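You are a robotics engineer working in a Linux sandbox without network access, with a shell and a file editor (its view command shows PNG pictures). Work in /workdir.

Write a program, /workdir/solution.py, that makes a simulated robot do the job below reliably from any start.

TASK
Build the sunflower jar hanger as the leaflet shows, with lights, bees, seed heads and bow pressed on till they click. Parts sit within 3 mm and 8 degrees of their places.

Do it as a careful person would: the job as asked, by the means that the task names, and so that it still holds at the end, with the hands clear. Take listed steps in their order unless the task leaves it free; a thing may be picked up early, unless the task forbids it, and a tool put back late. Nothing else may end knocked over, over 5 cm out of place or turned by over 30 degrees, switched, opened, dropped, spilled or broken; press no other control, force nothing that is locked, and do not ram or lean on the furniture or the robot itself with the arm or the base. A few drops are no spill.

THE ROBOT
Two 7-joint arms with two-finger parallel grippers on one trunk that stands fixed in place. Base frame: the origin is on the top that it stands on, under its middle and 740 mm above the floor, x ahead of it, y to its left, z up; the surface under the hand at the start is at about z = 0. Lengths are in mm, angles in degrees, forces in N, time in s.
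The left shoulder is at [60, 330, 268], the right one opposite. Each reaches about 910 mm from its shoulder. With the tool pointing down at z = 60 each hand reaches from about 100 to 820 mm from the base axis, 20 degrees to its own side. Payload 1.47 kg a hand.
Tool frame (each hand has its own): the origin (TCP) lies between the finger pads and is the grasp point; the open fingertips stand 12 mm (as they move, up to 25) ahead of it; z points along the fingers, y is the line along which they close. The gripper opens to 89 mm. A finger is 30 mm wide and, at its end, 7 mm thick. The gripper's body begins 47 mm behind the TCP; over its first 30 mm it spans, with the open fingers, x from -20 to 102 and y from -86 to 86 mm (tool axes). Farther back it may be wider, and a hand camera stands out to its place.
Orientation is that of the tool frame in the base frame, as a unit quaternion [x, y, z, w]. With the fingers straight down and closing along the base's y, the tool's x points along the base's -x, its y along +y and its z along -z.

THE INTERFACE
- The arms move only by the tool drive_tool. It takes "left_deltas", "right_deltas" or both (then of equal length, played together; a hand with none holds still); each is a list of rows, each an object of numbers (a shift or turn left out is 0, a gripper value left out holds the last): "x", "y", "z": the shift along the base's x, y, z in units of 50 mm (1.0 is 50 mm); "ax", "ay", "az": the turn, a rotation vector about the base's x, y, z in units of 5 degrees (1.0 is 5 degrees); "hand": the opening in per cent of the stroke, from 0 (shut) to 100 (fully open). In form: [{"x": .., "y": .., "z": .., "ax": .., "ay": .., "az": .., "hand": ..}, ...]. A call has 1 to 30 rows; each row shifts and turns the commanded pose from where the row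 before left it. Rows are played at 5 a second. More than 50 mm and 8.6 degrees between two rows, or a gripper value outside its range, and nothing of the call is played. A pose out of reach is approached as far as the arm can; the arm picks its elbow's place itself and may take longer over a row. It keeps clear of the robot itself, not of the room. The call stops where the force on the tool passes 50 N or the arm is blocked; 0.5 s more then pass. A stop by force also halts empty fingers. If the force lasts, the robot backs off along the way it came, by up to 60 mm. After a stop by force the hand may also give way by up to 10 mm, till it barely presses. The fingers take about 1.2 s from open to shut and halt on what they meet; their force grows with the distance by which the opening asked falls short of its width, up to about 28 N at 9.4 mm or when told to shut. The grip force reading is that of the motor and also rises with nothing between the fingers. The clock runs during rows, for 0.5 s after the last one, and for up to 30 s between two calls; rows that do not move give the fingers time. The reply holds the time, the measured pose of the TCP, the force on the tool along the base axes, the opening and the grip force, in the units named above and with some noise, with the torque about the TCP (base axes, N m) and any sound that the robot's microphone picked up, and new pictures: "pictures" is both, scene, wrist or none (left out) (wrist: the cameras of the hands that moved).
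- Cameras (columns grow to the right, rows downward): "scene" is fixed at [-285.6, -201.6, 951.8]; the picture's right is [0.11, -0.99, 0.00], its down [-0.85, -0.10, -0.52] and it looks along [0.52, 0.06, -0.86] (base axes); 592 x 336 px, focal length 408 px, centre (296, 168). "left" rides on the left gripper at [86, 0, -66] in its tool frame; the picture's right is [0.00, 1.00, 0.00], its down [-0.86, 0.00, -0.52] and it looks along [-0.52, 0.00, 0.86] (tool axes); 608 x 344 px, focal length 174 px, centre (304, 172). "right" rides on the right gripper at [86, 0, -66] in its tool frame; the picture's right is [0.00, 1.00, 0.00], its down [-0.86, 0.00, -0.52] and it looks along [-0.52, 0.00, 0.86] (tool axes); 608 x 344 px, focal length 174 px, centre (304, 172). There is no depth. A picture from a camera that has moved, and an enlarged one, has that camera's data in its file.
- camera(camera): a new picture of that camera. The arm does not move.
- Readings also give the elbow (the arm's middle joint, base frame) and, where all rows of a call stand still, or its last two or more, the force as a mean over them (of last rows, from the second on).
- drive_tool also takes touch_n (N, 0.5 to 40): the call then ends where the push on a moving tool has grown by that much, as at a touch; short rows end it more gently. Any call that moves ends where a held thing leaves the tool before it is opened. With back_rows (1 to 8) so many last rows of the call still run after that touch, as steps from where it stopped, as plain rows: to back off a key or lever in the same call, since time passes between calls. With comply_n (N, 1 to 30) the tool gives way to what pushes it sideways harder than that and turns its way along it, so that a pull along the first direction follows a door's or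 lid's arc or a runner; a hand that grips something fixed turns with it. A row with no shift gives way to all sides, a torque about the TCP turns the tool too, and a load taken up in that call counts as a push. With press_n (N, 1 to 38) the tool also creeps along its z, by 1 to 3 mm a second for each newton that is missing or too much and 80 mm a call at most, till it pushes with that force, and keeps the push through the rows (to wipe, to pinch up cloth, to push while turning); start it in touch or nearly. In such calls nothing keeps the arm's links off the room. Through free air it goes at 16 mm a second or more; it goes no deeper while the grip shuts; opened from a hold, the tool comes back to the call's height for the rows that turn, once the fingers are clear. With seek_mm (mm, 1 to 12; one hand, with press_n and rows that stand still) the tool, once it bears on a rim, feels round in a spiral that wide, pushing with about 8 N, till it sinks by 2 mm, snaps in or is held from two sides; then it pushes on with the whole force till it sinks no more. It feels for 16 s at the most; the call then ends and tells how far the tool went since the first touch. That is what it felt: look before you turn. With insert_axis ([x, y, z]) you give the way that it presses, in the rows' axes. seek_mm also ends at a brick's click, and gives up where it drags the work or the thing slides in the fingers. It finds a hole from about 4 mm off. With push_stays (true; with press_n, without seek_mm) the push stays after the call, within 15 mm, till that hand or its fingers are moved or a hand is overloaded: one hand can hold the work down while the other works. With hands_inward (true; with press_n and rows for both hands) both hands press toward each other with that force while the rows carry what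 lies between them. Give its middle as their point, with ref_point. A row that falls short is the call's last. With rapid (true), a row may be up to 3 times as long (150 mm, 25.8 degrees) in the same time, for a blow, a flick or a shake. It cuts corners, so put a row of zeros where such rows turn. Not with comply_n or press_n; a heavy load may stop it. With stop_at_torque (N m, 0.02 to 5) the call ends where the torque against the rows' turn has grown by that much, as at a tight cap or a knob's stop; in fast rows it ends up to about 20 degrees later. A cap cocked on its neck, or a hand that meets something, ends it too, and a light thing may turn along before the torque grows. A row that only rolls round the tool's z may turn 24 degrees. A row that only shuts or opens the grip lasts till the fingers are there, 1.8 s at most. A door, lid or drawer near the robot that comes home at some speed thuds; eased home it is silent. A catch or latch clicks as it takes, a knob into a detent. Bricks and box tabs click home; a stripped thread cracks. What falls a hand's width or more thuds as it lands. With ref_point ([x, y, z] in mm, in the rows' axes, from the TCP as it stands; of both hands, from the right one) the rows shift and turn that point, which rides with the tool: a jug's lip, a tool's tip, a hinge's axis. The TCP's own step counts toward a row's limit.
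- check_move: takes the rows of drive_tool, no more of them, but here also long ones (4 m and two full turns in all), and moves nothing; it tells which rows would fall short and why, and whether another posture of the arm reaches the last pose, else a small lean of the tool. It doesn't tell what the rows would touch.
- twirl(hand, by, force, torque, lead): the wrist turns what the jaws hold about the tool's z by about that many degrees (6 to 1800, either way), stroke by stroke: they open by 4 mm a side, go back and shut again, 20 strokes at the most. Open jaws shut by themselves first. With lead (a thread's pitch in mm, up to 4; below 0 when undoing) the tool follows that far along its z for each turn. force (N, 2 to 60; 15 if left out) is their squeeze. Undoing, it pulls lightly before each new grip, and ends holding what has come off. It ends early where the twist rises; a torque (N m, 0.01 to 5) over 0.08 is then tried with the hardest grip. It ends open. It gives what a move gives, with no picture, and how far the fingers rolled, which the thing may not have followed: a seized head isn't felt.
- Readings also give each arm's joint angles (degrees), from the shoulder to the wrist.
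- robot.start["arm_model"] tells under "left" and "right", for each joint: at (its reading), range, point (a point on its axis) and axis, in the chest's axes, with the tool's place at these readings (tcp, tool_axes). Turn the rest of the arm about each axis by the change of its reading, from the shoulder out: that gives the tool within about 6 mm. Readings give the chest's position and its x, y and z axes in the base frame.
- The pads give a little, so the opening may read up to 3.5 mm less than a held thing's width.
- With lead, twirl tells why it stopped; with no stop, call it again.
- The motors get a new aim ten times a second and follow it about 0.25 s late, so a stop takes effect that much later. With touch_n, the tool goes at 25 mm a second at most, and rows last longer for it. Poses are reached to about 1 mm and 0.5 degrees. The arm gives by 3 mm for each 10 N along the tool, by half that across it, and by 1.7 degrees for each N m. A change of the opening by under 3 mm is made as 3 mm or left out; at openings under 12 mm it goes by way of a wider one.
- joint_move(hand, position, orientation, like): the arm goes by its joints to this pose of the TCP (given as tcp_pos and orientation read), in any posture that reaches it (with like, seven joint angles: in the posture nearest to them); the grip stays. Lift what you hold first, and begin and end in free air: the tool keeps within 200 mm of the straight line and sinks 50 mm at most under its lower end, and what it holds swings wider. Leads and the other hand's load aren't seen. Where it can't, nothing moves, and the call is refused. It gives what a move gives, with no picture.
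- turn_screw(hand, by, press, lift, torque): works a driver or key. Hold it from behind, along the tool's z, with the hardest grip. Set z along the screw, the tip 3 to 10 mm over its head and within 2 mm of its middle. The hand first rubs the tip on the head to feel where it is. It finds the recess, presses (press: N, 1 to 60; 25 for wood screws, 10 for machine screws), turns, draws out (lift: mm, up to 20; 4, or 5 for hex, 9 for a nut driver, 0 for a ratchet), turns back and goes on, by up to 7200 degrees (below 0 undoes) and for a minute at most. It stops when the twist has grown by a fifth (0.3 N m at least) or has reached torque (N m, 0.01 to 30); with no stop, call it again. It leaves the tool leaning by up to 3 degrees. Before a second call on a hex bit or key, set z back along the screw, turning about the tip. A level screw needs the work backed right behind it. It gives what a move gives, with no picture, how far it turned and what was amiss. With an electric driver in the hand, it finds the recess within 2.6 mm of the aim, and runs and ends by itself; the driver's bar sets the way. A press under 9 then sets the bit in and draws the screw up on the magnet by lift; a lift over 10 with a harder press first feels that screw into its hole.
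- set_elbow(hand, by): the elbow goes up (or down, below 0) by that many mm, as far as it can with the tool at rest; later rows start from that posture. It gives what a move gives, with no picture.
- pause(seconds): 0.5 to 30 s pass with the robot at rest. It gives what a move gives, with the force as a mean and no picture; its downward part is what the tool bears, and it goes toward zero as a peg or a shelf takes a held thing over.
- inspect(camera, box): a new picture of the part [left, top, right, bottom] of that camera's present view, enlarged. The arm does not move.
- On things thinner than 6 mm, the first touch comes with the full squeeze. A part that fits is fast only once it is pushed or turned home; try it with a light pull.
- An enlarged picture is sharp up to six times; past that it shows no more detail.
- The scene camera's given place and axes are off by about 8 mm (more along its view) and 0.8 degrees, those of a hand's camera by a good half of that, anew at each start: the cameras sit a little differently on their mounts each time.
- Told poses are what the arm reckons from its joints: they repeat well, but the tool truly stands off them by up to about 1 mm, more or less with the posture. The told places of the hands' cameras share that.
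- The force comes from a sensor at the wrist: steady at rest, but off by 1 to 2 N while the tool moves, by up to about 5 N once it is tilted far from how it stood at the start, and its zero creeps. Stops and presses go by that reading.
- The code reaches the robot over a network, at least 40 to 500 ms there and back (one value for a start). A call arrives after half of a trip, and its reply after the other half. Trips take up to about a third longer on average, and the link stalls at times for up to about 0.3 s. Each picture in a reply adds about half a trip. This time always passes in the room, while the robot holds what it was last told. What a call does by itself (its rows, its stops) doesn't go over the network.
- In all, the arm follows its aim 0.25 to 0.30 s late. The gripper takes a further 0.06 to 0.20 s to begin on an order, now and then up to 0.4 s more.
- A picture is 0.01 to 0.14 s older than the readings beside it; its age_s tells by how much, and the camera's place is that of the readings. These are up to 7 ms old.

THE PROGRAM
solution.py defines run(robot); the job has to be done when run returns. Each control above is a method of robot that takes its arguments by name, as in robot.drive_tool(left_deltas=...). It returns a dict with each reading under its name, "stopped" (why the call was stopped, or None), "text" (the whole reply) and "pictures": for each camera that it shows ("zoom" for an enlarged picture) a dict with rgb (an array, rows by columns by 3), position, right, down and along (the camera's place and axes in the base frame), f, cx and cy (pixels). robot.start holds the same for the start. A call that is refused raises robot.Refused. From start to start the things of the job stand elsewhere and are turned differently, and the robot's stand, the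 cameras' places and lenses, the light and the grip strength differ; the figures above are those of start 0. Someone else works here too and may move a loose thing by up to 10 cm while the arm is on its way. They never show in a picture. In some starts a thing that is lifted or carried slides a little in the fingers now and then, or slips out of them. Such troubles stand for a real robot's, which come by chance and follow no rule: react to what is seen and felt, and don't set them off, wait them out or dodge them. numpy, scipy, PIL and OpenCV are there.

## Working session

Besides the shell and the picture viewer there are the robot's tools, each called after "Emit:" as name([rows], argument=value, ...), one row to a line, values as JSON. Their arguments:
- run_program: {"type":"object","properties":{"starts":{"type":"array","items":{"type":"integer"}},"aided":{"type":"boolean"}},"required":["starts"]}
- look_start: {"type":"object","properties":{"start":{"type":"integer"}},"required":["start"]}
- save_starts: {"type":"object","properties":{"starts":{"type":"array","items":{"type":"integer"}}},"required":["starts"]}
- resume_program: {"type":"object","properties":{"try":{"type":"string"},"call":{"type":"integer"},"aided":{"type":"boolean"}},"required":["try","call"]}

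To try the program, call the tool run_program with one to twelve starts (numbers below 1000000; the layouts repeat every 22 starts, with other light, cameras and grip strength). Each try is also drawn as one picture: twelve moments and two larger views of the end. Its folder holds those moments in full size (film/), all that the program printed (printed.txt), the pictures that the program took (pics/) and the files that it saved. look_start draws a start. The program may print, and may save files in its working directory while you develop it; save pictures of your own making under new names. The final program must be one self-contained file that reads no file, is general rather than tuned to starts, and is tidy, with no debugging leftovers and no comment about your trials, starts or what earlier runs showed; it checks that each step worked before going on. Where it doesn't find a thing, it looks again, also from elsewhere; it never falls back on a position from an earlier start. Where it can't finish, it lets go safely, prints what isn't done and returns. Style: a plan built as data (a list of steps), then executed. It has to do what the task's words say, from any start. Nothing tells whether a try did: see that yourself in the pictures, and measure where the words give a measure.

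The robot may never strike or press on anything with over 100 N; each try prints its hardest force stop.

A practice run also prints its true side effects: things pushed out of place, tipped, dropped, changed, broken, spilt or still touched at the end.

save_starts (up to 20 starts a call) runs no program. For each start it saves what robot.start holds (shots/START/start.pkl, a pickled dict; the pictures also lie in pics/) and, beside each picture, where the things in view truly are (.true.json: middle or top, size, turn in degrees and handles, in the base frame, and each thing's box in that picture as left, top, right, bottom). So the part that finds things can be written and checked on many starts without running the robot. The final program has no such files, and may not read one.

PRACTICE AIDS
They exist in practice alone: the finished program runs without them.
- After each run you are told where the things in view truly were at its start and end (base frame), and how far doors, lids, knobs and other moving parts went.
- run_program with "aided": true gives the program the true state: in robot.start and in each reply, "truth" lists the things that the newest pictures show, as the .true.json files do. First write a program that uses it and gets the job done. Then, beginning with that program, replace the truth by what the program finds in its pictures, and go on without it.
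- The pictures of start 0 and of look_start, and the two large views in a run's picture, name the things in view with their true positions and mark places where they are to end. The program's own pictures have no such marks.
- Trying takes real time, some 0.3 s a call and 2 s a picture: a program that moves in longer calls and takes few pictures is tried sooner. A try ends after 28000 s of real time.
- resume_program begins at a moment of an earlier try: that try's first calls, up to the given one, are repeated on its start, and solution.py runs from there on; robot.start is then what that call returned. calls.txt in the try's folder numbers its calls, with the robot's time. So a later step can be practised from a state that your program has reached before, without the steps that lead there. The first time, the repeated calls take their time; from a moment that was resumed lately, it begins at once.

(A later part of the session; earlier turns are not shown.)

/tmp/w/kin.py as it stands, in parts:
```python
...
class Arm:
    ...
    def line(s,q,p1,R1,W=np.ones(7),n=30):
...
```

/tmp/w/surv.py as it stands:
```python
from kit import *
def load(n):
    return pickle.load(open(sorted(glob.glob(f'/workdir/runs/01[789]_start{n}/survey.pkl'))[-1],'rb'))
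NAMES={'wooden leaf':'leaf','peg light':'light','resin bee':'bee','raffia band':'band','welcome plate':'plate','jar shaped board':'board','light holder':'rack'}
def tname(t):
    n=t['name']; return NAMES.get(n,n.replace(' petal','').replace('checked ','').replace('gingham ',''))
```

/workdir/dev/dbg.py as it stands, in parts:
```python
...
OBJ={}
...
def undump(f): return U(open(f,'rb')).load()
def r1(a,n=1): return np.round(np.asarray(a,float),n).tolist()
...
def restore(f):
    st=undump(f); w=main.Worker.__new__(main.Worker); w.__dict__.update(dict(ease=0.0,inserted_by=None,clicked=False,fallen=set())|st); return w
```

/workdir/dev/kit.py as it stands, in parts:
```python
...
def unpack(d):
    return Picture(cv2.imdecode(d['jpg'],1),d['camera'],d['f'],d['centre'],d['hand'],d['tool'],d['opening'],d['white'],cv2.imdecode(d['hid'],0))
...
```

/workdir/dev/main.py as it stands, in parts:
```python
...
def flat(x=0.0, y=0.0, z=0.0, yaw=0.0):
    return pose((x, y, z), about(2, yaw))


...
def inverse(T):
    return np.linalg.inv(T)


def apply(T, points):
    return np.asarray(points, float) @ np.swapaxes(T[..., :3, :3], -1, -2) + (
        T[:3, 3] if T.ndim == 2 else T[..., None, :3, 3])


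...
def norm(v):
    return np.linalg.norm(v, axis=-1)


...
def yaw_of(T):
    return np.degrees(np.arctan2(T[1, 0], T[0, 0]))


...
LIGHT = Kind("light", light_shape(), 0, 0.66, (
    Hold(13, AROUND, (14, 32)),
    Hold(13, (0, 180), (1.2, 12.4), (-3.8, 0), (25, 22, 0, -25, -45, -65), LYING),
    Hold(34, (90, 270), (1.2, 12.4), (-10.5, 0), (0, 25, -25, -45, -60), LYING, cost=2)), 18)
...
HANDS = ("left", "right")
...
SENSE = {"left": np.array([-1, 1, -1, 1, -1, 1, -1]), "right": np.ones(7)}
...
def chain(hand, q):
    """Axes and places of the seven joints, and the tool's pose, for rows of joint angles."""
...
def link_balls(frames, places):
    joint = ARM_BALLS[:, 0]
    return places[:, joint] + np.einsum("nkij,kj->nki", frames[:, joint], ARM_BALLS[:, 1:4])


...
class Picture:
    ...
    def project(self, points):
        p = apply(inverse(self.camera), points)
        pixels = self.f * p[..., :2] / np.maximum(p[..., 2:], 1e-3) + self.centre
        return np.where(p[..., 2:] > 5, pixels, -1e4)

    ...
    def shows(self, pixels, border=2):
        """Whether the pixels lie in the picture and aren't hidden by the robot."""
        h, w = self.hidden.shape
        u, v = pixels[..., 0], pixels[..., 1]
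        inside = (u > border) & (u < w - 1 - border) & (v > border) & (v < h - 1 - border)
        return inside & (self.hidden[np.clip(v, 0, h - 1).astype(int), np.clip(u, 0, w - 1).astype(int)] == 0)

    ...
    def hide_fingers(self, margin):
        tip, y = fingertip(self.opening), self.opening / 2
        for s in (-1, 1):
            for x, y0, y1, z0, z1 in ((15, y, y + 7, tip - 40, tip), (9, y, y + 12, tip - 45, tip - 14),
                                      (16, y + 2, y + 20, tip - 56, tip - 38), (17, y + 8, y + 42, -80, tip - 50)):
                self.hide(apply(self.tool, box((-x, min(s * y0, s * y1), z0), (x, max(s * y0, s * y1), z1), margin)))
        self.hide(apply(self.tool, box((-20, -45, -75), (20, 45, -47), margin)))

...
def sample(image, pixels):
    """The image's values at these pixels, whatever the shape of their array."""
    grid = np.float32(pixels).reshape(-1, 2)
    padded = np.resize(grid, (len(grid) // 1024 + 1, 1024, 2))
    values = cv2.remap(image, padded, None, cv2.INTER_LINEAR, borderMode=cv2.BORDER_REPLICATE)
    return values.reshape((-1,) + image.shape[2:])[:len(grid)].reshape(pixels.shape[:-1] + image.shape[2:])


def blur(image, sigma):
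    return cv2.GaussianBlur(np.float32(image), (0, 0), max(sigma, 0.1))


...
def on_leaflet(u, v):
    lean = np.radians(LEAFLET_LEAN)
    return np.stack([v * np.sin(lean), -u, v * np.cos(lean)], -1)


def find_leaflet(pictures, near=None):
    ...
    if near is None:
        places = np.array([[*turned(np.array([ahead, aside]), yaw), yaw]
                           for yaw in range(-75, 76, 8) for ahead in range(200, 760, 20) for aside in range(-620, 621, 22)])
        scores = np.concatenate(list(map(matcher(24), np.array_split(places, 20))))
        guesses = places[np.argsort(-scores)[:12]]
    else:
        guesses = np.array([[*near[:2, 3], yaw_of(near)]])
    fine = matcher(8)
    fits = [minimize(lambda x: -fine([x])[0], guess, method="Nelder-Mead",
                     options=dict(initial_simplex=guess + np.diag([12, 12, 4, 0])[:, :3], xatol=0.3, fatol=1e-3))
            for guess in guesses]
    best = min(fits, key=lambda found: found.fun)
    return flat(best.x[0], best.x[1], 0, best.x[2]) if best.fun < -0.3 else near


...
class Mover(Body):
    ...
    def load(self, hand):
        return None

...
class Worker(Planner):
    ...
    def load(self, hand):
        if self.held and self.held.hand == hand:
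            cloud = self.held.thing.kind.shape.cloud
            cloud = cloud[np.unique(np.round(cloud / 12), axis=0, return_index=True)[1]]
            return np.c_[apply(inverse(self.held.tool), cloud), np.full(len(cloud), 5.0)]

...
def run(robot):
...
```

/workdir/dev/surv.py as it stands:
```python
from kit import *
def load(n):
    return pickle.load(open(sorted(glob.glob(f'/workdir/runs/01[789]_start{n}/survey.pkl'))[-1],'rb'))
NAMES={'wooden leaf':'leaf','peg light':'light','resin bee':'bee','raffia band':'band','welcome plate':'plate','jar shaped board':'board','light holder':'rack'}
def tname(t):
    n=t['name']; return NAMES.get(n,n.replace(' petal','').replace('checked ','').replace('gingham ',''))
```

```bash
cd /workdir/dev; cat t_like.py; timeout 500 python3 t_like.py 2>&1 | tail -90 | cut -c1-220
```

```text
from dbg import *
import re
rows=[]
for f in sorted(glob.glob('/workdir/runs/0[234]*/log.txt')):
    last={}
    for l in open(f):
        m=re.match(r"(\d+) \S+ (\w+) \{'(?:hand': '(\w+)'|(left|right)_deltas).*\} \[[^]]*\] q (\[[^]]*\]) F \[[^]]*\] w \S+ ?(.*)",l)
        if not m: continue
        h=m[3] or m[4]; q=np.array(eval(m[5])); k=re.search(r"'like': (\[[^]]*\])",l)
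        if k and not m[6].strip() and h in last: rows.append((f[14:-8],int(m[1]),h,last[h],np.array(eval(k[1])),q))
        last[h]=q
pickle.dump(rows,open('/tmp/like.pkl','wb'))
A,L,Q=(np.array([r[i]*SENSE[r[2]] for r in rows]) for i in (3,4,5)); dev=np.abs(L-Q).max(1)
print(len(rows),r1(np.percentile(dev,[50,90,99,99.9,100])),[(t,int((dev>t).sum())) for t in (5,10,15,25)])
for lo,hi in ((-120,-70),(-70,-50),(-50,-35),(-35,-15),(-15,-5),(-5,5),(5,15),(15,40),(40,120)):
    k=(L[:,1]>=lo)&(L[:,1]<hi); print('q2',lo,hi,k.sum(),r1(np.percentile(dev[k],[50,90,99,100])))
for k in np.argsort(-dev)[:400:20]: print(rows[k][:3],r1(A[k],0),'like',r1(L[k],0),'got',r1(Q[k],0))
12505 [1.3, 4.8, 16.4, 149.7, 241.1] [(5, 1141), (10, 284), (15, 156), (25, 71)]
q2 -120 -70 79 [4.7, 128.7, 189.0, 230.6]
q2 -70 -50 516 [0.8, 4.5, 94.3, 241.1]
q2 -50 -35 801 [1.3, 3.9, 6.7, 234.4]
q2 -35 -15 3112 [1.1, 4.2, 6.0, 156.9]
q2 -15 -5 1429 [1.4, 4.0, 7.0, 10.9]
q2 -5 5 1455 [4.4, 12.3, 22.8, 38.7]
q2 5 15 1308 [1.4, 4.2, 8.7, 15.2]
q2 15 40 3046 [1.0, 2.8, 4.9, 11.5]
q2 40 120 759 [1.0, 3.2, 4.7, 7.5]
('040_start1', 1503, 'left') [-63.0, -37.0, -14.0, 116.0, 14.0, 98.0, -111.0] like [-105.0, -60.0, -17.0, 100.0, -2.0, 142.0, -141.0] got [-62.0, 50.0, -167.0, 101.0, 0.0, 139.0, 100.0]
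('031_start0', 690, 'left') [128.0, -25.0, 4.0, 75.0, 2.0, 130.0, 90.0] like [36.0, -57.0, -4.0, 96.0, 2.0, 86.0, 115.0] got [-62.0, -48.0, -7.0, 89.0, 71.0, 130.0, 68.0]
('040_start1', 1813, 'left') [-164.0, -32.0, -55.0, 121.0, -98.0, -78.0, -13.0] like [-158.0, -65.0, -52.0, 132.0, -16.0, -31.0, -92.0] got [-173.0, -43.0, -60.0, 126.0, -45.0, -43.0, -46.0]
('033_start17', 815, 'right') [7.0, 3.0, 5.0, 125.0, 0.0, 52.0, 132.0] like [61.0, -1.0, 4.0, 142.0, 0.0, 39.0, 125.0] got [34.0, -1.0, 32.0, 142.0, 0.0, 39.0, 125.0]
('045_start9', 235, 'right') [-76.0, 7.0, -2.0, 113.0, 6.0, 84.0, 102.0] like [-13.0, -1.0, 8.0, 152.0, 10.0, 79.0, 74.0] got [-36.0, -1.0, 30.0, 152.0, 10.0, 79.0, 73.0]
('040_start1', 222, 'left') [-0.0, -6.0, -6.0, 102.0, 1.0, 85.0, -83.0] like [-40.0, 2.0, -6.0, 115.0, 2.0, 62.0, -56.0] got [-21.0, 3.0, -26.0, 115.0, 3.0, 62.0, -56.0]
('040_start9', 219, 'right') [-36.0, 3.0, 32.0, 134.0, 2.0, 57.0, 13.0] like [-78.0, -1.0, 16.0, 105.0, 1.0, 84.0, 13.0] got [-62.0, -1.0, -0.0, 105.0, 1.0, 83.0, 13.0]
('035_start16', 1689, 'left') [6.0, -9.0, 18.0, 124.0, 71.0, 33.0, 96.0] like [-43.0, 2.0, 29.0, 126.0, 107.0, 6.0, 71.0] got [-28.0, 1.0, 13.0, 126.0, 107.0, 6.0, 71.0]
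('026_start2', 1331, 'right') [24.0, 0.0, 17.0, 137.0, -1.0, 42.0, -139.0] like [38.0, 1.0, 3.0, 136.0, -1.0, 43.0, -139.0] got [24.0, 1.0, 17.0, 137.0, -1.0, 42.0, -139.0]
('032_start19', 35, 'right') [-105.0, 7.0, -6.0, 93.0, 5.0, 84.0, -138.0] like [-67.0, -1.0, -3.0, 111.0, 9.0, 78.0, -138.0] got [-80.0, -1.0, 10.0, 111.0, 9.0, 78.0, -138.0]
('026_start11', 639, 'left') [129.0, -5.0, 5.0, 75.0, 0.0, 110.0, -150.0] like [91.0, 1.0, 2.0, 84.0, 1.0, 94.0, -150.0] got [104.0, 1.0, -10.0, 85.0, 1.0, 94.0, -150.0]
('031_start21', 1071, 'right') [9.0, -7.0, 19.0, 149.0, 51.0, 31.0, -6.0] like [43.0, 2.0, -7.0, 135.0, 0.0, 43.0, 37.0] got [30.0, 2.0, 5.0, 136.0, -0.0, 43.0, 38.0]
('040_start13', 1550, 'left') [-51.0, 16.0, -1.0, 93.0, -32.0, 78.0, 108.0] like [12.0, -4.0, -0.0, 84.0, -16.0, 104.0, 108.0] got [1.0, -4.0, 10.0, 84.0, -15.0, 104.0, 107.0]
('021_start9', 596, 'right') [49.0, 1.0, 19.0, 139.0, -0.0, 40.0, -110.0] like [8.0, 4.0, 3.0, 135.0, -0.0, 42.0, -118.0] got [19.0, 4.0, -7.0, 135.0, 1.0, 42.0, -118.0]
('035_start5', 747, 'right') [56.0, -4.0, -29.0, 148.0, 24.0, 65.0, 29.0] like [97.0, 3.0, -46.0, 148.0, 8.0, 73.0, 97.0] got [87.0, 2.0, -36.0, 148.0, 8.0, 72.0, 98.0]
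('040_start21', 1101, 'left') [-14.0, 27.0, -34.0, 130.0, -56.0, 62.0, 145.0] like [30.0, 1.0, -17.0, 102.0, -28.0, 96.0, 145.0] got [21.0, 1.0, -8.0, 102.0, -28.0, 96.0, 145.0]
('040_start9', 1472, 'left') [-12.0, 22.0, -12.0, 69.0, -1.0, 73.0, 129.0] like [16.0, 6.0, -8.0, 71.0, -1.0, 92.0, 129.0] got [8.0, 6.0, 1.0, 71.0, -2.0, 92.0, 130.0]
('040_start21', 1732, 'right') [10.0, -33.0, -6.0, 165.0, -5.0, 47.0, -94.0] like [-51.0, 6.0, 6.0, 136.0, -1.0, 38.0, -103.0] got [-42.0, 6.0, -3.0, 136.0, 0.0, 38.0, -104.0]
('026_start1', 713, 'right') [-69.0, -26.0, -3.0, 76.0, -1.0, 130.0, -143.0] like [-75.0, -5.0, 0.0, 75.0, 0.0, 110.0, -143.0] got [-66.0, -5.0, -8.0, 75.0, -1.0, 110.0, -143.0]
('026_start11', 684, 'left') [77.0, 2.0, 6.0, 81.0, 1.0, 97.0, -142.0] like [135.0, -5.0, 0.0, 75.0, 0.0, 110.0, -142.0] got [127.0, -5.0, 7.0, 75.0, 1.0, 110.0, -143.0]
```

```bash
cd /workdir/dev; cat > t_tmp.py <<'E'
from dbg import *
rows=pickle.load(open('/tmp/like.pkl','rb'))
out=[]
for h in HANDS:
    R=[r for r in rows if r[2]==h]
    L=np.array([r[4] for r in R]);Q=np.array([r[5] for r in R])
    a=link_balls(*chain(h,L)[:2]);b=link_balls(*chain(h,Q)[:2])
    d=norm(a-b)[:,2:].max(1)
    el=chain(h,L)[1][:,3]
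    for r,dd,e in zip(R,d,el): out.append((dd,r,e))
d=np.array([o[0] for o in out]); print([(t,int((d>t).sum())) for t in (10,20,30,40,60,100)])
big=[o for o in out if o[0]>40]
q2=np.array([o[1][4][1] for o in out])
for lo in range(-110,-20,5):
    k=(q2>=lo)&(q2<lo+5); print(lo,k.sum(),(d[k]>40).sum(),end=' | ')
print()
for dd,r,e in sorted(big,key=lambda o:-o[1][4][1])[:22]: print(int(dd),r[:3],r1(r[3]*SENSE[r[2]],0),'like',r1(r[4]*SENSE[r[2]],0),'got',r1(r[5]*SENSE[r[2]],0),r1(e,0))
E
python3 t_tmp.py | sed 's/\.0//g' | cut -c1-250
```

```text
[(10, 865), (20, 154), (30, 78), (40, 74), (60, 72), (100, 60)]
-110 1 1 | -105 2 2 | -100 3 3 | -95 8 2 | -90 15 2 | -85 11 5 | -80 14 7 | -75 19 6 | -70 35 4 | -65 77 7 | -60 189 10 | -55 215 7 | -50 259 4 | -45 195 0 | -40 347 1 | -35 447 5 | -30 582 2 | -25 1399 0 | 
120 ('031_start4', 276, 'left') [88, -25, 1, 75, 1, 130, -103] like [105, -27, 16, 96, -30, 87, -96] got [-36, 25, 173, 94, -45, 97, -86] [68, 243, 553]
137 ('031_start0', 822, 'left') [43, -30, 3, 71, 24, 124, 164] like [32, -30, -64, 65, 33, 123, 144] got [-30, -0, -50, 61, 69, 146, 125] [-22, 222, 533]
76 ('031_start12', 108, 'right') [-28, -37, 56, 161, -139, -50, 154] like [-16, -30, 61, 126, -158, -52, 170] got [-28, -45, 61, 129, -140, -59, 150] [-48, -251, 534]
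179 ('024_start5', 429, 'right') [-71, -25, -2, 75, -1, 130, -58] like [-77, -31, 17, 95, -32, 82, -60] got [4, -32, -21, 91, -70, 112, -41] [51, -222, 545]
186 ('021_start5', 463, 'right') [-71, -25, -2, 75, -1, 130, -55] like [-78, -32, 16, 95, -31, 81, -51] got [5, -33, -20, 90, -71, 113, -31] [50, -216, 543]
64 ('021_start9', 460, 'left') [56, -29, -12, 98, 30, 88, -20] like [42, -33, -26, 121, 58, 45, 8] got [17, -28, -10, 119, 70, 56, 2] [-13, 233, 540]
170 ('025_start11', 540, 'left') [-26, -32, -24, 88, -158, -95, -116] like [-79, -34, -24, 110, -82, 19, -31] got [-157, -23, 26, 84, -150, -25, 64] [17, 446, 539]
177 ('024_start14', 457, 'right') [-72, -30, 13, 95, -35, 84, -107] like [-81, -35, 33, 116, -65, 36, -105] got [-135, -44, 64, 79, 170, -40, 40] [68, -194, 533]
83 ('026_start4', 31, 'left') [-24, -8, -10, 82, 22, 98, -113] like [26, -45, -28, 72, 18, 136, -124] got [4, -36, -31, 70, 27, 142, -142] [-87, 229, 507]
84 ('031_start4', 31, 'left') [-24, -8, -10, 82, 22, 98, -113] like [27, -45, -28, 72, 18, 136, -124] got [3, -36, -31, 70, 28, 143, -142] [-86, 229, 507]
77 ('040_start3', 430, 'left') [-30, -18, -5, 110, -3, 74, -97] like [6, -48, -12, 95, -8, 105, -84] got [-17, -45, -8, 95, 4, 104, -97] [-121, 301, 502]
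248 ('025_start11', 539, 'left') [-40, -20, -20, 106, 42, 103, -42] like [-106, -49, -2, 108, 49, 128, 29] got [-26, -32, -24, 88, -158, -95, -116] [110, 509, 501]
189 ('046_start3', 1235, 'right') [110, -11, 30, 129, -8, 66, -66] like [123, -51, 12, 118, 9, 58, -75] got [77, -30, 29, 78, -146, -75, 87] [157, -501, 491]
97 ('046_start3', 582, 'left') [84, -25, 2, 75, 1, 130, 88] like [40, -52, 14, 76, 17, 125, 76] got [66, -47, 18, 77, 2, 122, 94] [-102, 212, 488]
158 ('026_start0', 465, 'left') [-3, -19, -20, 93, -7, 112, 143] like [76, -53, -31, 90, 9, 136, 162] got [34, -36, -26, 88, 16, 143, 125] [37, 124, 481]
64 ('046_start3', 2403, 'right') [67, -32, -5, 84, -11, 75, 57] like [102, -53, 3, 34, -27, 124, 124] got [86, -51, -24, 36, 3, 120, 112] [99, -527, 487]
102 ('040_start1', 1763, 'left') [-55, 6, 38, 104, -15, 84, 137] like [-83, -53, 23, 112, 22, 81, 43] got [-56, -46, 15, 112, 2, 76, 60] [55, 537, 482]
351 ('040_start3', 331, 'left') [74, -25, 0, 75, 0, 130, -150] like [39, -53, -30, 95, 4, 95, -118] got [-112, -32, 20, 86, 74, 147, -173] [-84, 178, 480]
98 ('043_start3', 154, 'left') [-42, -30, -0, 120, -0, 90, 36] like [54, -54, -17, 75, -4, 116, -22] got [28, -47, -23, 74, 14, 118, -40] [-50, 154, 481]
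89 ('043_start3', 305, 'left') [75, -25, 0, 75, -0, 130, -144] like [58, -56, -28, 113, 23, 129, -158] got [37, -47, -23, 111, 25, 136, -175] [-32, 134, 472]
323 ('031_start0', 690, 'left') [128, -25, 4, 75, 2, 130, 90] like [36, -57, -4, 96, 2, 86, 115] got [-62, -48, -7, 89, 71, 130, 68] [-112, 199, 473]
183 ('031_start4', 167, 'right') [53, -22, -2, 105, -30, 54, 42] like [110, -57, 1, 104, -44, 75, 50] got [112, -22, 6, 56, 132, -88, -136] [135, -535, 470]
```

```bash
cd /workdir; python3 - <<'E'
import json,glob
f=sorted(glob.glob('shots/5/pics/*scene*.true.json') or glob.glob('shots/*/pics/*scene*.true.json'))[0]
print(f); d=json.load(open(f))
for t in (d if isinstance(d,list) else d.get('things',d)): print(str(t)[:200])
E
cat dev/t_foot.py; cat dev/dbg.py | head -120
```

```text
shots/5/pics/000_scene.true.json
{'name': 'jar shaped board', 'centre': [362.0, -189.0, 27.0], 'size': [338.0, 210.0, 53.0], 'yaw': -90.0, 'tilt': 0, 'foot_top_z': [0.0, 53.0], 'box': [253, 125, 355, 192]}
{'name': 'wooden leaf', 'centre': [140.0, -206.0, 5.0], 'size': [60.0, 26.0, 9.0], 'yaw': 6.0, 'tilt': 0, 'foot_top_z': [0.0, 9.0], 'box': [324, 208, 335, 226]}
{'name': 'large orange petal ring', 'centre': [257.0, -552.0, 6.0], 'size': [96.0, 94.0, 12.0], 'yaw': -7.0, 'tilt': 0, 'foot_top_z': [0.0, 12.0], 'box': [396, 145, 423, 167]}
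{'name': 'large yellow petal ring', 'centre': [631.0, -593.0, 6.0], 'size': [80.0, 78.0, 12.0], 'yaw': 133.0, 'tilt': 0, 'foot_top_z': [0.0, 12.0], 'box': [363, 74, 383, 88]}
{'name': 'small orange petal ring', 'centre': [353.0, -715.0, 6.0], 'size': [72.0, 70.0, 12.0], 'yaw': -84.0, 'tilt': 0, 'foot_top_z': [0.0, 12.0], 'box': [426, 117, 445, 132]}
{'name': 'small yellow petal ring', 'centre': [431.0, -440.0, 6.0], 'size': [58.0, 57.0, 12.0], 'yaw': -30.0, 'tilt': 0, 'foot_top_z': [0.0, 12.0], 'box': [351, 120, 367, 133]}
{'name': 'raffia band', 'centre': [437.0, 28.0, 6.0], 'size': [32.0, 150.0, 11.0], 'yaw': -94.0, 'tilt': 0, 'foot_top_z': [0.0, 11.0], 'box': [227, 138, 242, 178]}
{'name': 'welcome plate', 'centre': [280.0, 340.0, 5.0], 'size': [61.0, 54.0, 9.0], 'yaw': 134.0, 'tilt': 0, 'foot_top_z': [0.0, 9.0], 'box': [130, 218, 153, 237]}
{'name': 'peg light', 'centre': [451.0, 262.0, 6.0], 'size': [13.0, 13.0, 34.0], 'yaw': -21.0, 'tilt': 89, 'foot_top_z': [-2.0, 14.0], 'box': [158, 170, 169, 174]}
{'name': 'peg light', 'centre': [197.0, 237.0, 6.0], 'size': [13.0, 13.0, 34.0], 'yaw': 65.0, 'tilt': 89, 'foot_top_z': [-2.0, 14.0], 'box': [175, 237, 183, 250]}
{'name': 'peg light', 'centre': [128.0, 30.0, 6.0], 'size': [13.0, 13.0, 34.0], 'yaw': -147.0, 'tilt': 89, 'foot_top_z': [-2.0, 14.0], 'box': [250, 238, 259, 250]}
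{'name': 'peg light', 'centre': [621.0, 69.0, 6.0], 'size': [13.0, 13.0, 34.0], 'yaw': 6.0, 'tilt': 89, 'foot_top_z': [-2.0, 14.0], 'box': [209, 117, 218, 123]}
{'name': 'peg light', 'centre': [506.0, 166.0, 6.0], 'size': [13.0, 13.0, 34.0], 'yaw': 120.0, 'tilt': 89, 'foot_top_z': [-2.0, 14.0], 'box': [186, 148, 195, 155]}
{'name': 'resin bee', 'centre': [433.0, 131.0, 7.0], 'size': [32.0, 19.0, 15.0], 'yaw': 76.0, 'tilt': 0, 'foot_top_z': [0.0, 15.0], 'box': [199, 162, 209, 169]}
{'name': 'resin bee', 'centre': [405.0, 358.0, 7.0], 'size': [32.0, 19.0, 15.0], 'yaw': 0.0, 'tilt': 0, 'foot_top_z': [0.0, 15.0], 'box': [129, 188, 138, 198]}
{'name': 'resin bee', 'centre': [324.0, 55.0, 7.0], 'size': [32.0, 19.0, 15.0], 'yaw': 18.0, 'tilt': 0, 'foot_top_z': [0.0, 15.0], 'box': [229, 184, 236, 193]}
from t_fall import *
import t_fall
def remap2(f):
    d=undump(f); p=unpack(d['pics'][0]); m,r=d['middle'],d['radius']
    w=restore(sorted(glob.glob(os.path.dirname(f)+'/*_state.pkl'))[0]); slant=1.25 if r>200 else 2
    half=LEAFLET_SIZE[0]/2+4; sheet=apply(w.leaflet,on_leaflet(np.tile([-half,half],3),np.repeat([11,45,310],2)))
    if int(f.split('runs/')[1][:3])<=41:
        e=replace(p,hidden=0*p.hidden); e.hide(apply(w.leaflet,on_leaflet(np.tile([-half-3,half+3],2),np.repeat([-4,45],2)))); p.hidden=p.hidden*(1-e.hidden); p.hide(sheet[2:]); p.hide_fingers(1.0)
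    def oi(points):
        rays=points-p.camera[:3,3]; return w.on_table(points,30)&(norm(rays[...,:2])<-slant*rays[...,2])&(norm(points[...,:2]-m[:2])<r)
    area=level(np.mgrid[-r:r:25j,-r:r:25j].reshape(2,-1).T+m[:2],6); area=area[oi(area)&p.shows(p.project(area))]
    top=Map(p,area[:,:2].min(0)-r/12,area[:,:2].max(0)+r/12,1.0,oi); top.ignore(sheet[:4]); return d,top
t_fall.remap=remap2
if __name__=='__main__':
    cases([('040_start3',1082,3,'light',(552,-88)),('040_start3',1284,3,'light',(552,-88)),('040_start5',1199,7,'light',(533,-185)),('040_start9',1240,8,'light',(534,-343)),('040_start1',1410,2,'light',(500,-198)),('040_start1',2378,5,'brown',(260,-265))])
"dev wrapper: trace.txt, ov/*.jpg overlays, pics pickles, worker states"
from kit import *
from surv import tname
import main, traceback, io
OBJ={}
for k in [BOARD,*LOOSE_KINDS]:
    OBJ['k'+k.name]=k
    for i,h in enumerate(k.holds): OBJ[f'h{i}{k.name}']=h
for s in PLAN: OBJ['s'+s.name]=s
IDS={id(v):k for k,v in OBJ.items()}
class P(pickle.Pickler):
    def persistent_id(s,o): return IDS.get(id(o))
class U(pickle.Unpickler):
    def persistent_load(s,k): return OBJ[k]
def dump(o,f): P(open(f,'wb')).dump(o)
def undump(f): return U(open(f,'rb')).load()
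def r1(a,n=1): return np.round(np.asarray(a,float),n).tolist()
def instrument(robot,resume=None):
    R=Logged(robot); out=open('trace.txt','w'); os.makedirs('ov',exist_ok=True); os.makedirs('st',exist_ok=True); S=dict(w=None,fits=[],t0=time.time())
    def tr(*a): print(f"[{R.n} {S['w'].reading.get('t',0):.0f}s]",*a,file=out,flush=True)
    def wrapm(cls,name,before=None,after=None):
        old=getattr(cls,name)
        def f(self,*a,**k):
            S['w']=self; c0=time.process_time(); ctx=before(self,*a,**k) if before else None
            try: r=old(self,*a,**k)
            except Trouble as e:
                if after and name in('sight_held','sight_board'): save(name+'_FAIL')
                raise
            if after: after(self,r,ctx,time.process_time()-c0,*a,**k)
            return r
        setattr(cls,name,f)
    oldref=main.refine
    def refine(pictures,thing,*a,**k):
        r=oldref(pictures,thing,*a,**k); S['fits'].append((pictures,thing,r)); return r
    main.refine=refine
    def save(name,best=None):
        if not S['fits']: return 0
        pics,guess,(th,q)=best or max(S['fits'],key=lambda f:f[2][1]); p=pics[-1]
        im=overlay(p,[th],1,14); 
        if max(im.shape)<400: im=overlay(p,[th],400/max(im.shape),14)
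        cv2.putText(im,'%d %s q%.2f'%(R.n,th.kind.name,q),(2,14),0,0.5,(0,0,255),1); cv2.imwrite(f'ov/{R.n:04d}_{name}.jpg',im)
        dump(dict(pics=[pack(p) for p in pics],guess=guess,thing=th,q=q,truth=list(R.truth.values()),board=S['w'].board.pose,held=S['w'].held),f'st/{R.n:04d}_{name}.pkl')
        return q
    def clear(s,*a,**k): S['fits']=[]; R.truth={}
    def truthof(th):
        c=[t for t in R.truth.values() if tname(t)==th.kind.name and 'centre' in t]
        if not c: return ''
        t=min(c,key=lambda t:norm(np.array(t['centre'])-th.middle)); return '' if norm(np.array(t['centre'])-th.middle)>40 else f"T{t['centre']} y{t['yaw']} tilt{t['tilt']} z{t['foot_top_z']}"
    def desc(th): return f'{th.kind.name}@{r1(th.middle)} y{yaw_of(th.pose):.1f} l{lean_of(th.pose):.1f}'
    W=main.Worker
    wrapm(W,'get_bearings',after=lambda s,r,c,dt:tr('bearings leaflet',r1(s.leaflet[:2,3]),r1(yaw_of(s.leaflet)),desc(s.board),truthof(s.board),'cpu%.0f'%dt))
    def b_held(s,whole): clear(s); return s.held.tool.copy()
    wrapm(W,'sight_held',b_held,lambda s,r,c,dt,whole:tr('  held q%.2f'%save('held'),'n',len(S['fits']),'moved',r1(difference(inverse(c),inverse(s.held.tool))),'w',s.opening(s.held.hand),desc(r),truthof(r)))
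    def b_board(s,*a,**k): clear(s); return s.board.pose.copy()
    wrapm(W,'sight_board',b_board,lambda s,r,c,dt,whole,near,*a:tr('  board q%.2f'%save('board'),'n',len(S['fits']),'moved',r1(apply(s.board.pose@inverse(c),near)-near),r1(difference(c,s.board.pose)[3:],2)))
    def b_stock(s,*a,**k): clear(s); S['map']=None; return list(s.things)
    oldthings=main.Map.things
    def things(self,others,*a):
        r=oldthings(self,others,*a); S['map']=(self,others,*r); return r
    main.Map.things=things
    def a_stock(s,r,old,dt,whole,middle,radius,*a,**k):
        if not S['map']: return tr('  stock nothing')
        m,others,th,unk=S['map']
        tr('  stock',r1(middle[:2],0),radius,'cpu%.0f'%dt,'found',[f'{t.kind.name}{r1(t.middle[:2],0)}'+('' if t.lies_level else 'ASLANT') for t in th] if len(th)>2 else [desc(t)+' '+truthof(t) for t in th],'unk',len(unk),'known',len(s.things))
        im=np.clip(m.colours[...,::-1]*150,0,255).astype(np.uint8); im[m.seen==0]//=3; k=2 if radius<200 else 1; im=cv2.resize(im,None,fx=k,fy=k)
        for t in th:
            for a in edges(m.top,t.kind.shape,t.pose,2.5)[1]: cv2.circle(im,tuple(np.int32(((a+.5)*k-.5)*16)),8,(255,0,255),-1,cv2.LINE_AA,4)
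            cv2.putText(im,t.kind.name,tuple(np.int32(m.top.project(t.middle)*k+[10,-20])),0,0.4,(255,0,0),1)
        for a in m.top.project(unk): cv2.circle(im,tuple(np.int32(a*k)),1,(0,0,255),-1)
        cv2.putText(im,'%d'%R.n,(2,14),0,0.5,(0,0,255),1); cv2.imwrite(f'ov/{R.n:04d}_stock.jpg',im)
        dump(dict(pics=[pack(m.picture)],middle=middle,radius=radius,others=others,found=th,truth=list(R.truth.values())),f'st/{R.n:04d}_stock.pkl')
    wrapm(W,'take_stock',b_stock,a_stock)
    def a_plan(s,t,c,dt,step): tr(' plan',step.name,'cpu%.0f'%dt,*([desc(t.thing),t.hand,'c%.1f'%t.cost,'tilt%.0f'%lean_of(t.thing.pose@t.tool),'open',t.opening,'ease',s.ease,'slant'*(t.slant>0),'' if t.spot is None else f'-> {r1(t.spot[:2,3],0)}'] if t else ['None']))
    wrapm(W,'plan',after=a_plan)
    wrapm(W,'plan_sweep',after=lambda s,p,c,dt,t:tr('  SWEEP',desc(t),p and (p[0],r1(p[1][:3,3]),'z',r1(p[1][:3,2],2),r1(p[3])),'ease',s.ease,'cpu%.0f'%dt))
    wrapm(W,'plan_press',after=lambda s,r,c,dt,*a:tr('  pressplan',r[0],'tilt%.0f'%lean_of(r[1]),'ease',s.ease))
    wrapm(W,'pick',after=lambda s,r,c,dt,t:tr('  picked w',s.opening(t.hand)))
    wrapm(W,'lower',after=lambda s,r,c,dt,hand,goal,force,*a:tr('  lower F',force,'left %.1f'%r,'off',r1(s.tool(hand)[:2,3]-goal[:2,3]),'F',r1(s.force(hand))))
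    wrapm(W,'feel_in',after=lambda s,r,c,dt,step,hand,goal,w:tr('  in',r,'at',r1(s.tool(hand)[:3,3]-goal[:3,3])))
    wrapm(W,'slide_board',after=lambda s,r,c,dt,t,sh:tr('  SLID',r1(sh),desc(s.board),truthof(s.board)))
    wrapm(W,'press',after=lambda s,r,c,dt,*a:tr('  PRESS',a[0].name,r,'clicks',int(s.clicked),'maxF %.0f'%R.maxf),before=lambda s,*a:setattr(R,'maxf',0))
    def a_sits(s,ok,c,dt,step,guess,whole,within):
        q=save('sits' if s.held else 'check',S['fits'][-1]); seat=s.board.pose@step.seat; th=S['fits'][-1][2][0]
        rel=min((difference(np.eye(4),inverse(T)@th.pose) for T in step.kind.alike(seat)),key=lambda d:norm(d[3:]))
        tr('  sits' if s.held else '  CHECK',step.name,ok,'q%.2f'%q,'rel',r1(rel),desc(th),truthof(th))
    wrapm(W,'sits',clear,a_sits)
    def b_step(s,step):
        if step in s.done: return
        tr('STEP',step.name,'real %.0f'%(time.time()-S['t0'])); dump({k:v for k,v in s.__dict__.items() if k!='robot' and k!='reading'}|dict(reading={k:v for k,v in s.reading.items() if k not in('pictures','truth')}),f'st/{R.n:04d}_state.pkl')
    wrapm(W,'carry_out',b_step)
    def b_rec(s,t):
        tr('TROUBLE',type(t).__name__,t,*([] if isinstance(t,Trouble) else traceback.format_exception(t))); dump({k:v for k,v in s.__dict__.items() if k!='robot' and k!='reading'}|dict(reading={k:v for k,v in s.reading.items() if k not in('pictures','truth')}),f'st/{R.n:04d}_trouble.pkl')
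    wrapm(W,'recover',b_rec)
    if resume:
        def gb(self): S['w']=self; st=undump(resume); st.pop('reading'); self.__dict__.update(st); self.fallen=self.fallen if isinstance(self.fallen,dict) else {k:self.board.middle for k in self.fallen}
        W.get_bearings=gb
    main.print=lambda *a:(tr('PRINT',*a),'Not done' in a[0] and print(a[0][:60]))
    try: main.run(R)
    except Exception: traceback.print_exc(file=sys.stdout); traceback.print_exc(file=out)
    if S['w']: tr('END real %.0f'%(time.time()-S['t0']))
def restore(f):
    st=undump(f); w=main.Worker.__new__(main.Worker); w.__dict__.update(dict(ease=0.0,inserted_by=None,clicked=False,fallen=set())|st); return w
```

View /workdir/v/m.png

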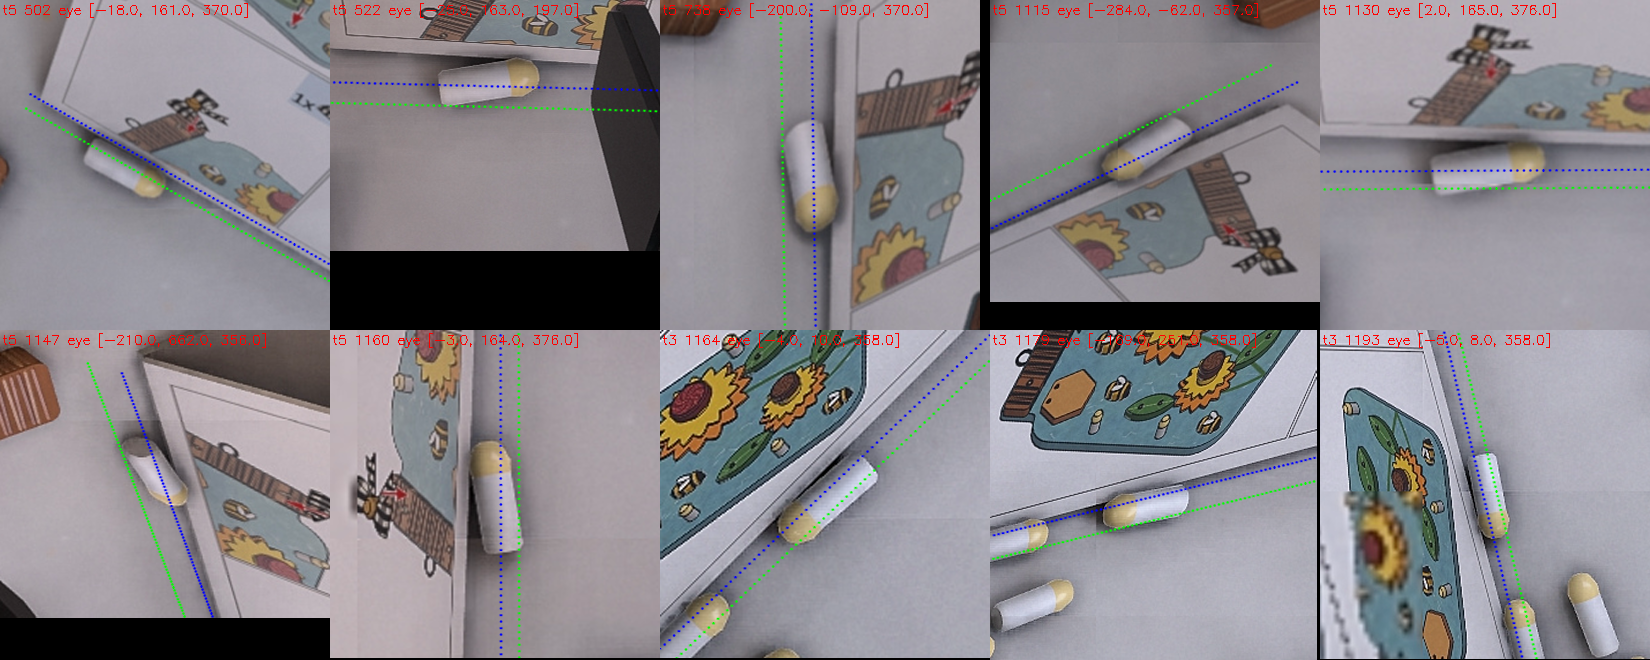

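```bash
cd /workdir/dev; cat kit.py | head -70; cat > t_leaf.py <<'E'
from dbg import *
from multiprocessing import Pool
def load(run,nmax=10):
    w=restore(sorted(glob.glob(run+'/st/*_state.pkl'))[0]); L=w.leaflet
    u,v=np.meshgrid(np.arange(-200.,201,10),np.arange(10.,300,10)); P=apply(L,on_leaflet(u,v).reshape(-1,3)); out=[]
    for f in sorted(glob.glob(run+'/st/*_board.pkl'))[:40]:
        p=unpack(undump(f)['pics'][0]); p.hidden=0*p.hidden
        if p.hand: p.hide_fingers(3.0)
        e=apply(inverse(L),p.camera[:3,3]); front=e[2]*.5-e[0]*.866
        s=p.shows(p.project(P)).mean()
        if front>120 and s>.3: out.append((s,p))
    out.sort(key=lambda o:-o[0]); ps=[]
    for s,p in out:
        if all(norm(p.camera[:3,3]-o.camera[:3,3])>50 for o in ps): ps.append(p)
    return L,ps[:nmax]
def rect(p,L,x,u,v):
    d,lean,yaw=x; a=np.radians(lean); P=apply(L@flat(d,0,0,yaw),np.stack([v*np.sin(a),-u,v*np.cos(a)],-1))
    px=p.project(P); return sample(p.g,px),p.shows(px)
def one(run):
    OBJ["kother"]=replace(LIGHT,name="other")
    L,ps=load(run)
    if len(ps)<3: return run,None
    for p in ps: r=np.log(p.rgb[...,0]+30.); p.g=np.clip(blur(r,10)-blur(r,.8),-.4,.4)
    u,v=np.meshgrid(np.arange(-195.,196,2),np.arange(16.,295,2))
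    def cost(x):
        R=[rect(p,L,x,u,v) for p in ps]; A=np.array([a*s for a,s in R]); S=np.array([s for a,s in R]); n=S.sum(0)
        return -((A.sum(0)**2-(A**2).sum(0))/np.maximum(n-1,1)).sum()/(A**2*(n>1)).sum()
    r=min((minimize(cost,x0,method='Nelder-Mead',options=dict(initial_simplex=x0+np.diag([6,2,1,0])[:,:3],xatol=.05,fatol=1e-4)) for x0 in (np.array([5.,30,0]),np.array([12.,26,0]))),key=lambda r:r.fun)
    u,v=np.meshgrid(np.arange(-240.,241,.5),np.arange(330.,-20,-.5)); 
    for p in ps: p.g=np.float32(p.rgb)
    R=[rect(p,L,r.x,u,v) for p in ps]; im=sum(a*s[...,None] for a,s in R)/np.maximum(sum(s*1 for a,s in R),1)[...,None]
    cv2.imwrite('/tmp/leaf_%s.png'%run.split('/')[-1],im[...,::-1])
    return run,len(ps),r1(L[:2,3]),r1(yaw_of(L)),r1(r.x),round(r.fun,2),r1(apply(L,[r.x[0],0,0])[:2])
if __name__=='__main__':
    runs=[r for a in sys.argv[1:] for r in sorted(glob.glob('/workdir/runs/'+a+'*'))]
    for o in Pool(4).imap(one,runs): print(o[0].split('/')[-1],*o[1:],flush=True)
E
nproc; timeout 560 python3 t_leaf.py 046 040
```

```text
import sys,pickle,time,glob,os; sys.path.insert(0,'/workdir/dev')
from main import *
import truthall
from mont import mont
np.set_printoptions(suppress=True,linewidth=200,precision=2)
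def pack(p):
    return dict(jpg=cv2.imencode('.jpg',p.rgb,[cv2.IMWRITE_JPEG_QUALITY,96,cv2.IMWRITE_JPEG_SAMPLING_FACTOR,cv2.IMWRITE_JPEG_SAMPLING_FACTOR_444])[1],hid=cv2.imencode('.png',p.hidden)[1],camera=p.camera,f=p.f,centre=p.centre,hand=p.hand,tool=p.tool,opening=p.opening,white=p.white)
def unpack(d):
    return Picture(cv2.imdecode(d['jpg'],1),d['camera'],d['f'],d['centre'],d['hand'],d['tool'],d['opening'],d['white'],cv2.imdecode(d['hid'],0))
def overlay(p,things,scale=1,margin=10,crop=True):
    q=p.crop(np.vstack([t.points for t in things]),margin,1e9) if crop else p
    if q is None: return np.zeros((10,10,3),np.uint8)
    im=cv2.resize(q.rgb[...,::-1],None,fx=scale,fy=scale,interpolation=cv2.INTER_CUBIC if scale>=1 else cv2.INTER_AREA)
    for t in things:
        for a in edges(q,t.kind.shape,t.pose,2.5)[1]: cv2.circle(im,tuple(np.int32(((a+0.5)*scale-0.5)*16)),10,(255,0,255),-1,cv2.LINE_AA,4)
    return im
class Fake:
    Refused=Exception
    def __init__(s,n): s.start=pickle.load(open(f'/workdir/shots/{n}/start.pkl','rb'))
class Logged:
    "wraps the robot: writes every call to log.txt"
    def __init__(s,robot): s.r=robot; s.start=robot.start; s.Refused=robot.Refused; s.f=open('log.txt','w'); s.n=0; s.truth={}; s.maxf=0
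    def __getattr__(s,name):
        def f(**k):
            short={a:(np.round(b,1).tolist() if a in('position','like') else (len(b),{x:round(y,3) for x,y in b[0].items() if y}) if 'deltas' in a else b) for a,b in k.items() if a!='orientation'}
            try: r=getattr(s.r,name)(**k)
            except s.Refused as e: print('REFUSED',name,short,e,file=s.f,flush=True); raise
            s.n+=1; h=k.get('hand') or ('left' if 'left_deltas' in k else 'right' if 'right_deltas' in k else None)
            print(s.n,r.get('t'),name,short,*([r[h+'_tcp_pos'],'q',r[h+'_joint angles'],'F',r[h+'_wrist_force'],'w',r[h+'_grip_width']] if h else []),(r.get('stopped') or '')[:70],r.get('heard',''),file=s.f,flush=True)
            if h: s.maxf=max(s.maxf,r[h+'_wrist_force'][2])
            if name in('camera','inspect'):
                for t in r.get('truth',[]): s.truth[(t['name'],*t.get('centre',[]))]=t
            return r
        return f
2
046_start3 6 [511.7, -42.6] 43.4 [5.0, 29.8, 2.6] -0.71 [515.3, -39.2]
046_start5 4 [535.1, -200.7] 0.2 [-1.5, 30.9, -1.2] -0.7 [533.5, -200.7]
040_start1 7 [508.1, -192.2] 5.7 [1.9, 30.1, -0.1] -0.95 [510.0, -192.1]
040_start11 6 [490.3, -250.3] 0.0 [-6.0, 29.7, 0.5] -0.94 [484.2, -250.3]
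040_start13 None
040_start16 3 [540.8, -190.8] -0.4 [-3.2, 29.7, 1.0] -0.97 [537.7, -190.8]
040_start21 6 [541.0, -203.1] -0.8 [-8.6, 29.9, 2.0] -0.98 [532.4, -202.9]
040_start3 5 [511.7, -42.6] 43.4 [1.6, 29.7, 2.0] -0.95 [512.9, -41.5]
040_start5 7 [535.0, -200.0] 0.2 [-1.4, 29.9, -0.4] -0.94 [533.6, -200.0]
040_start9 8 [540.4, -197.0] -2.0 [-7.4, 29.9, 2.4] -0.89 [533.0, -196.8][ WARN:0@2.388] global loadsave.cpp:1063 imwrite_ Unsupported depth image for selected encoder is fallbacked to CV_8U.
[ WARN:0@3.384] global loadsave.cpp:1063 imwrite_ Unsupported depth image for selected encoder is fallbacked to CV_8U.
[ WARN:0@3.826] global loadsave.cpp:1063 imwrite_ Unsupported depth image for selected encoder is fallbacked to CV_8U.
[ WARN:0@4.380] global loadsave.cpp:1063 imwrite_ Unsupported depth image for selected encoder is fallbacked to CV_8U.
```

```bash
cd /workdir/dev; python3 - <<'E'
import cv2,numpy as np
ims=[]
for n in ('040_start1','040_start21','040_start5','040_start3'):
    im=cv2.imread(f'/tmp/leaf_{n}.png')
    for v in (0,306): cv2.line(im,(0,int((330-v)*2)),(30,int((330-v)*2)),(0,255,0),1); cv2.line(im,(930,int((330-v)*2)),(960,int((330-v)*2)),(0,255,0),1)
    for u in (-214,214): cv2.line(im,(int((u+240)*2),0),(int((u+240)*2),30),(0,255,0),1)
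    cv2.putText(im,n,(400,20),0,.6,(0,0,255),1); ims.append(im)
cv2.imwrite('/workdir/v/m.png',np.vstack([np.hstack(ims[:2]),np.hstack(ims[2:])]))
E
```

```text
(no output)
```

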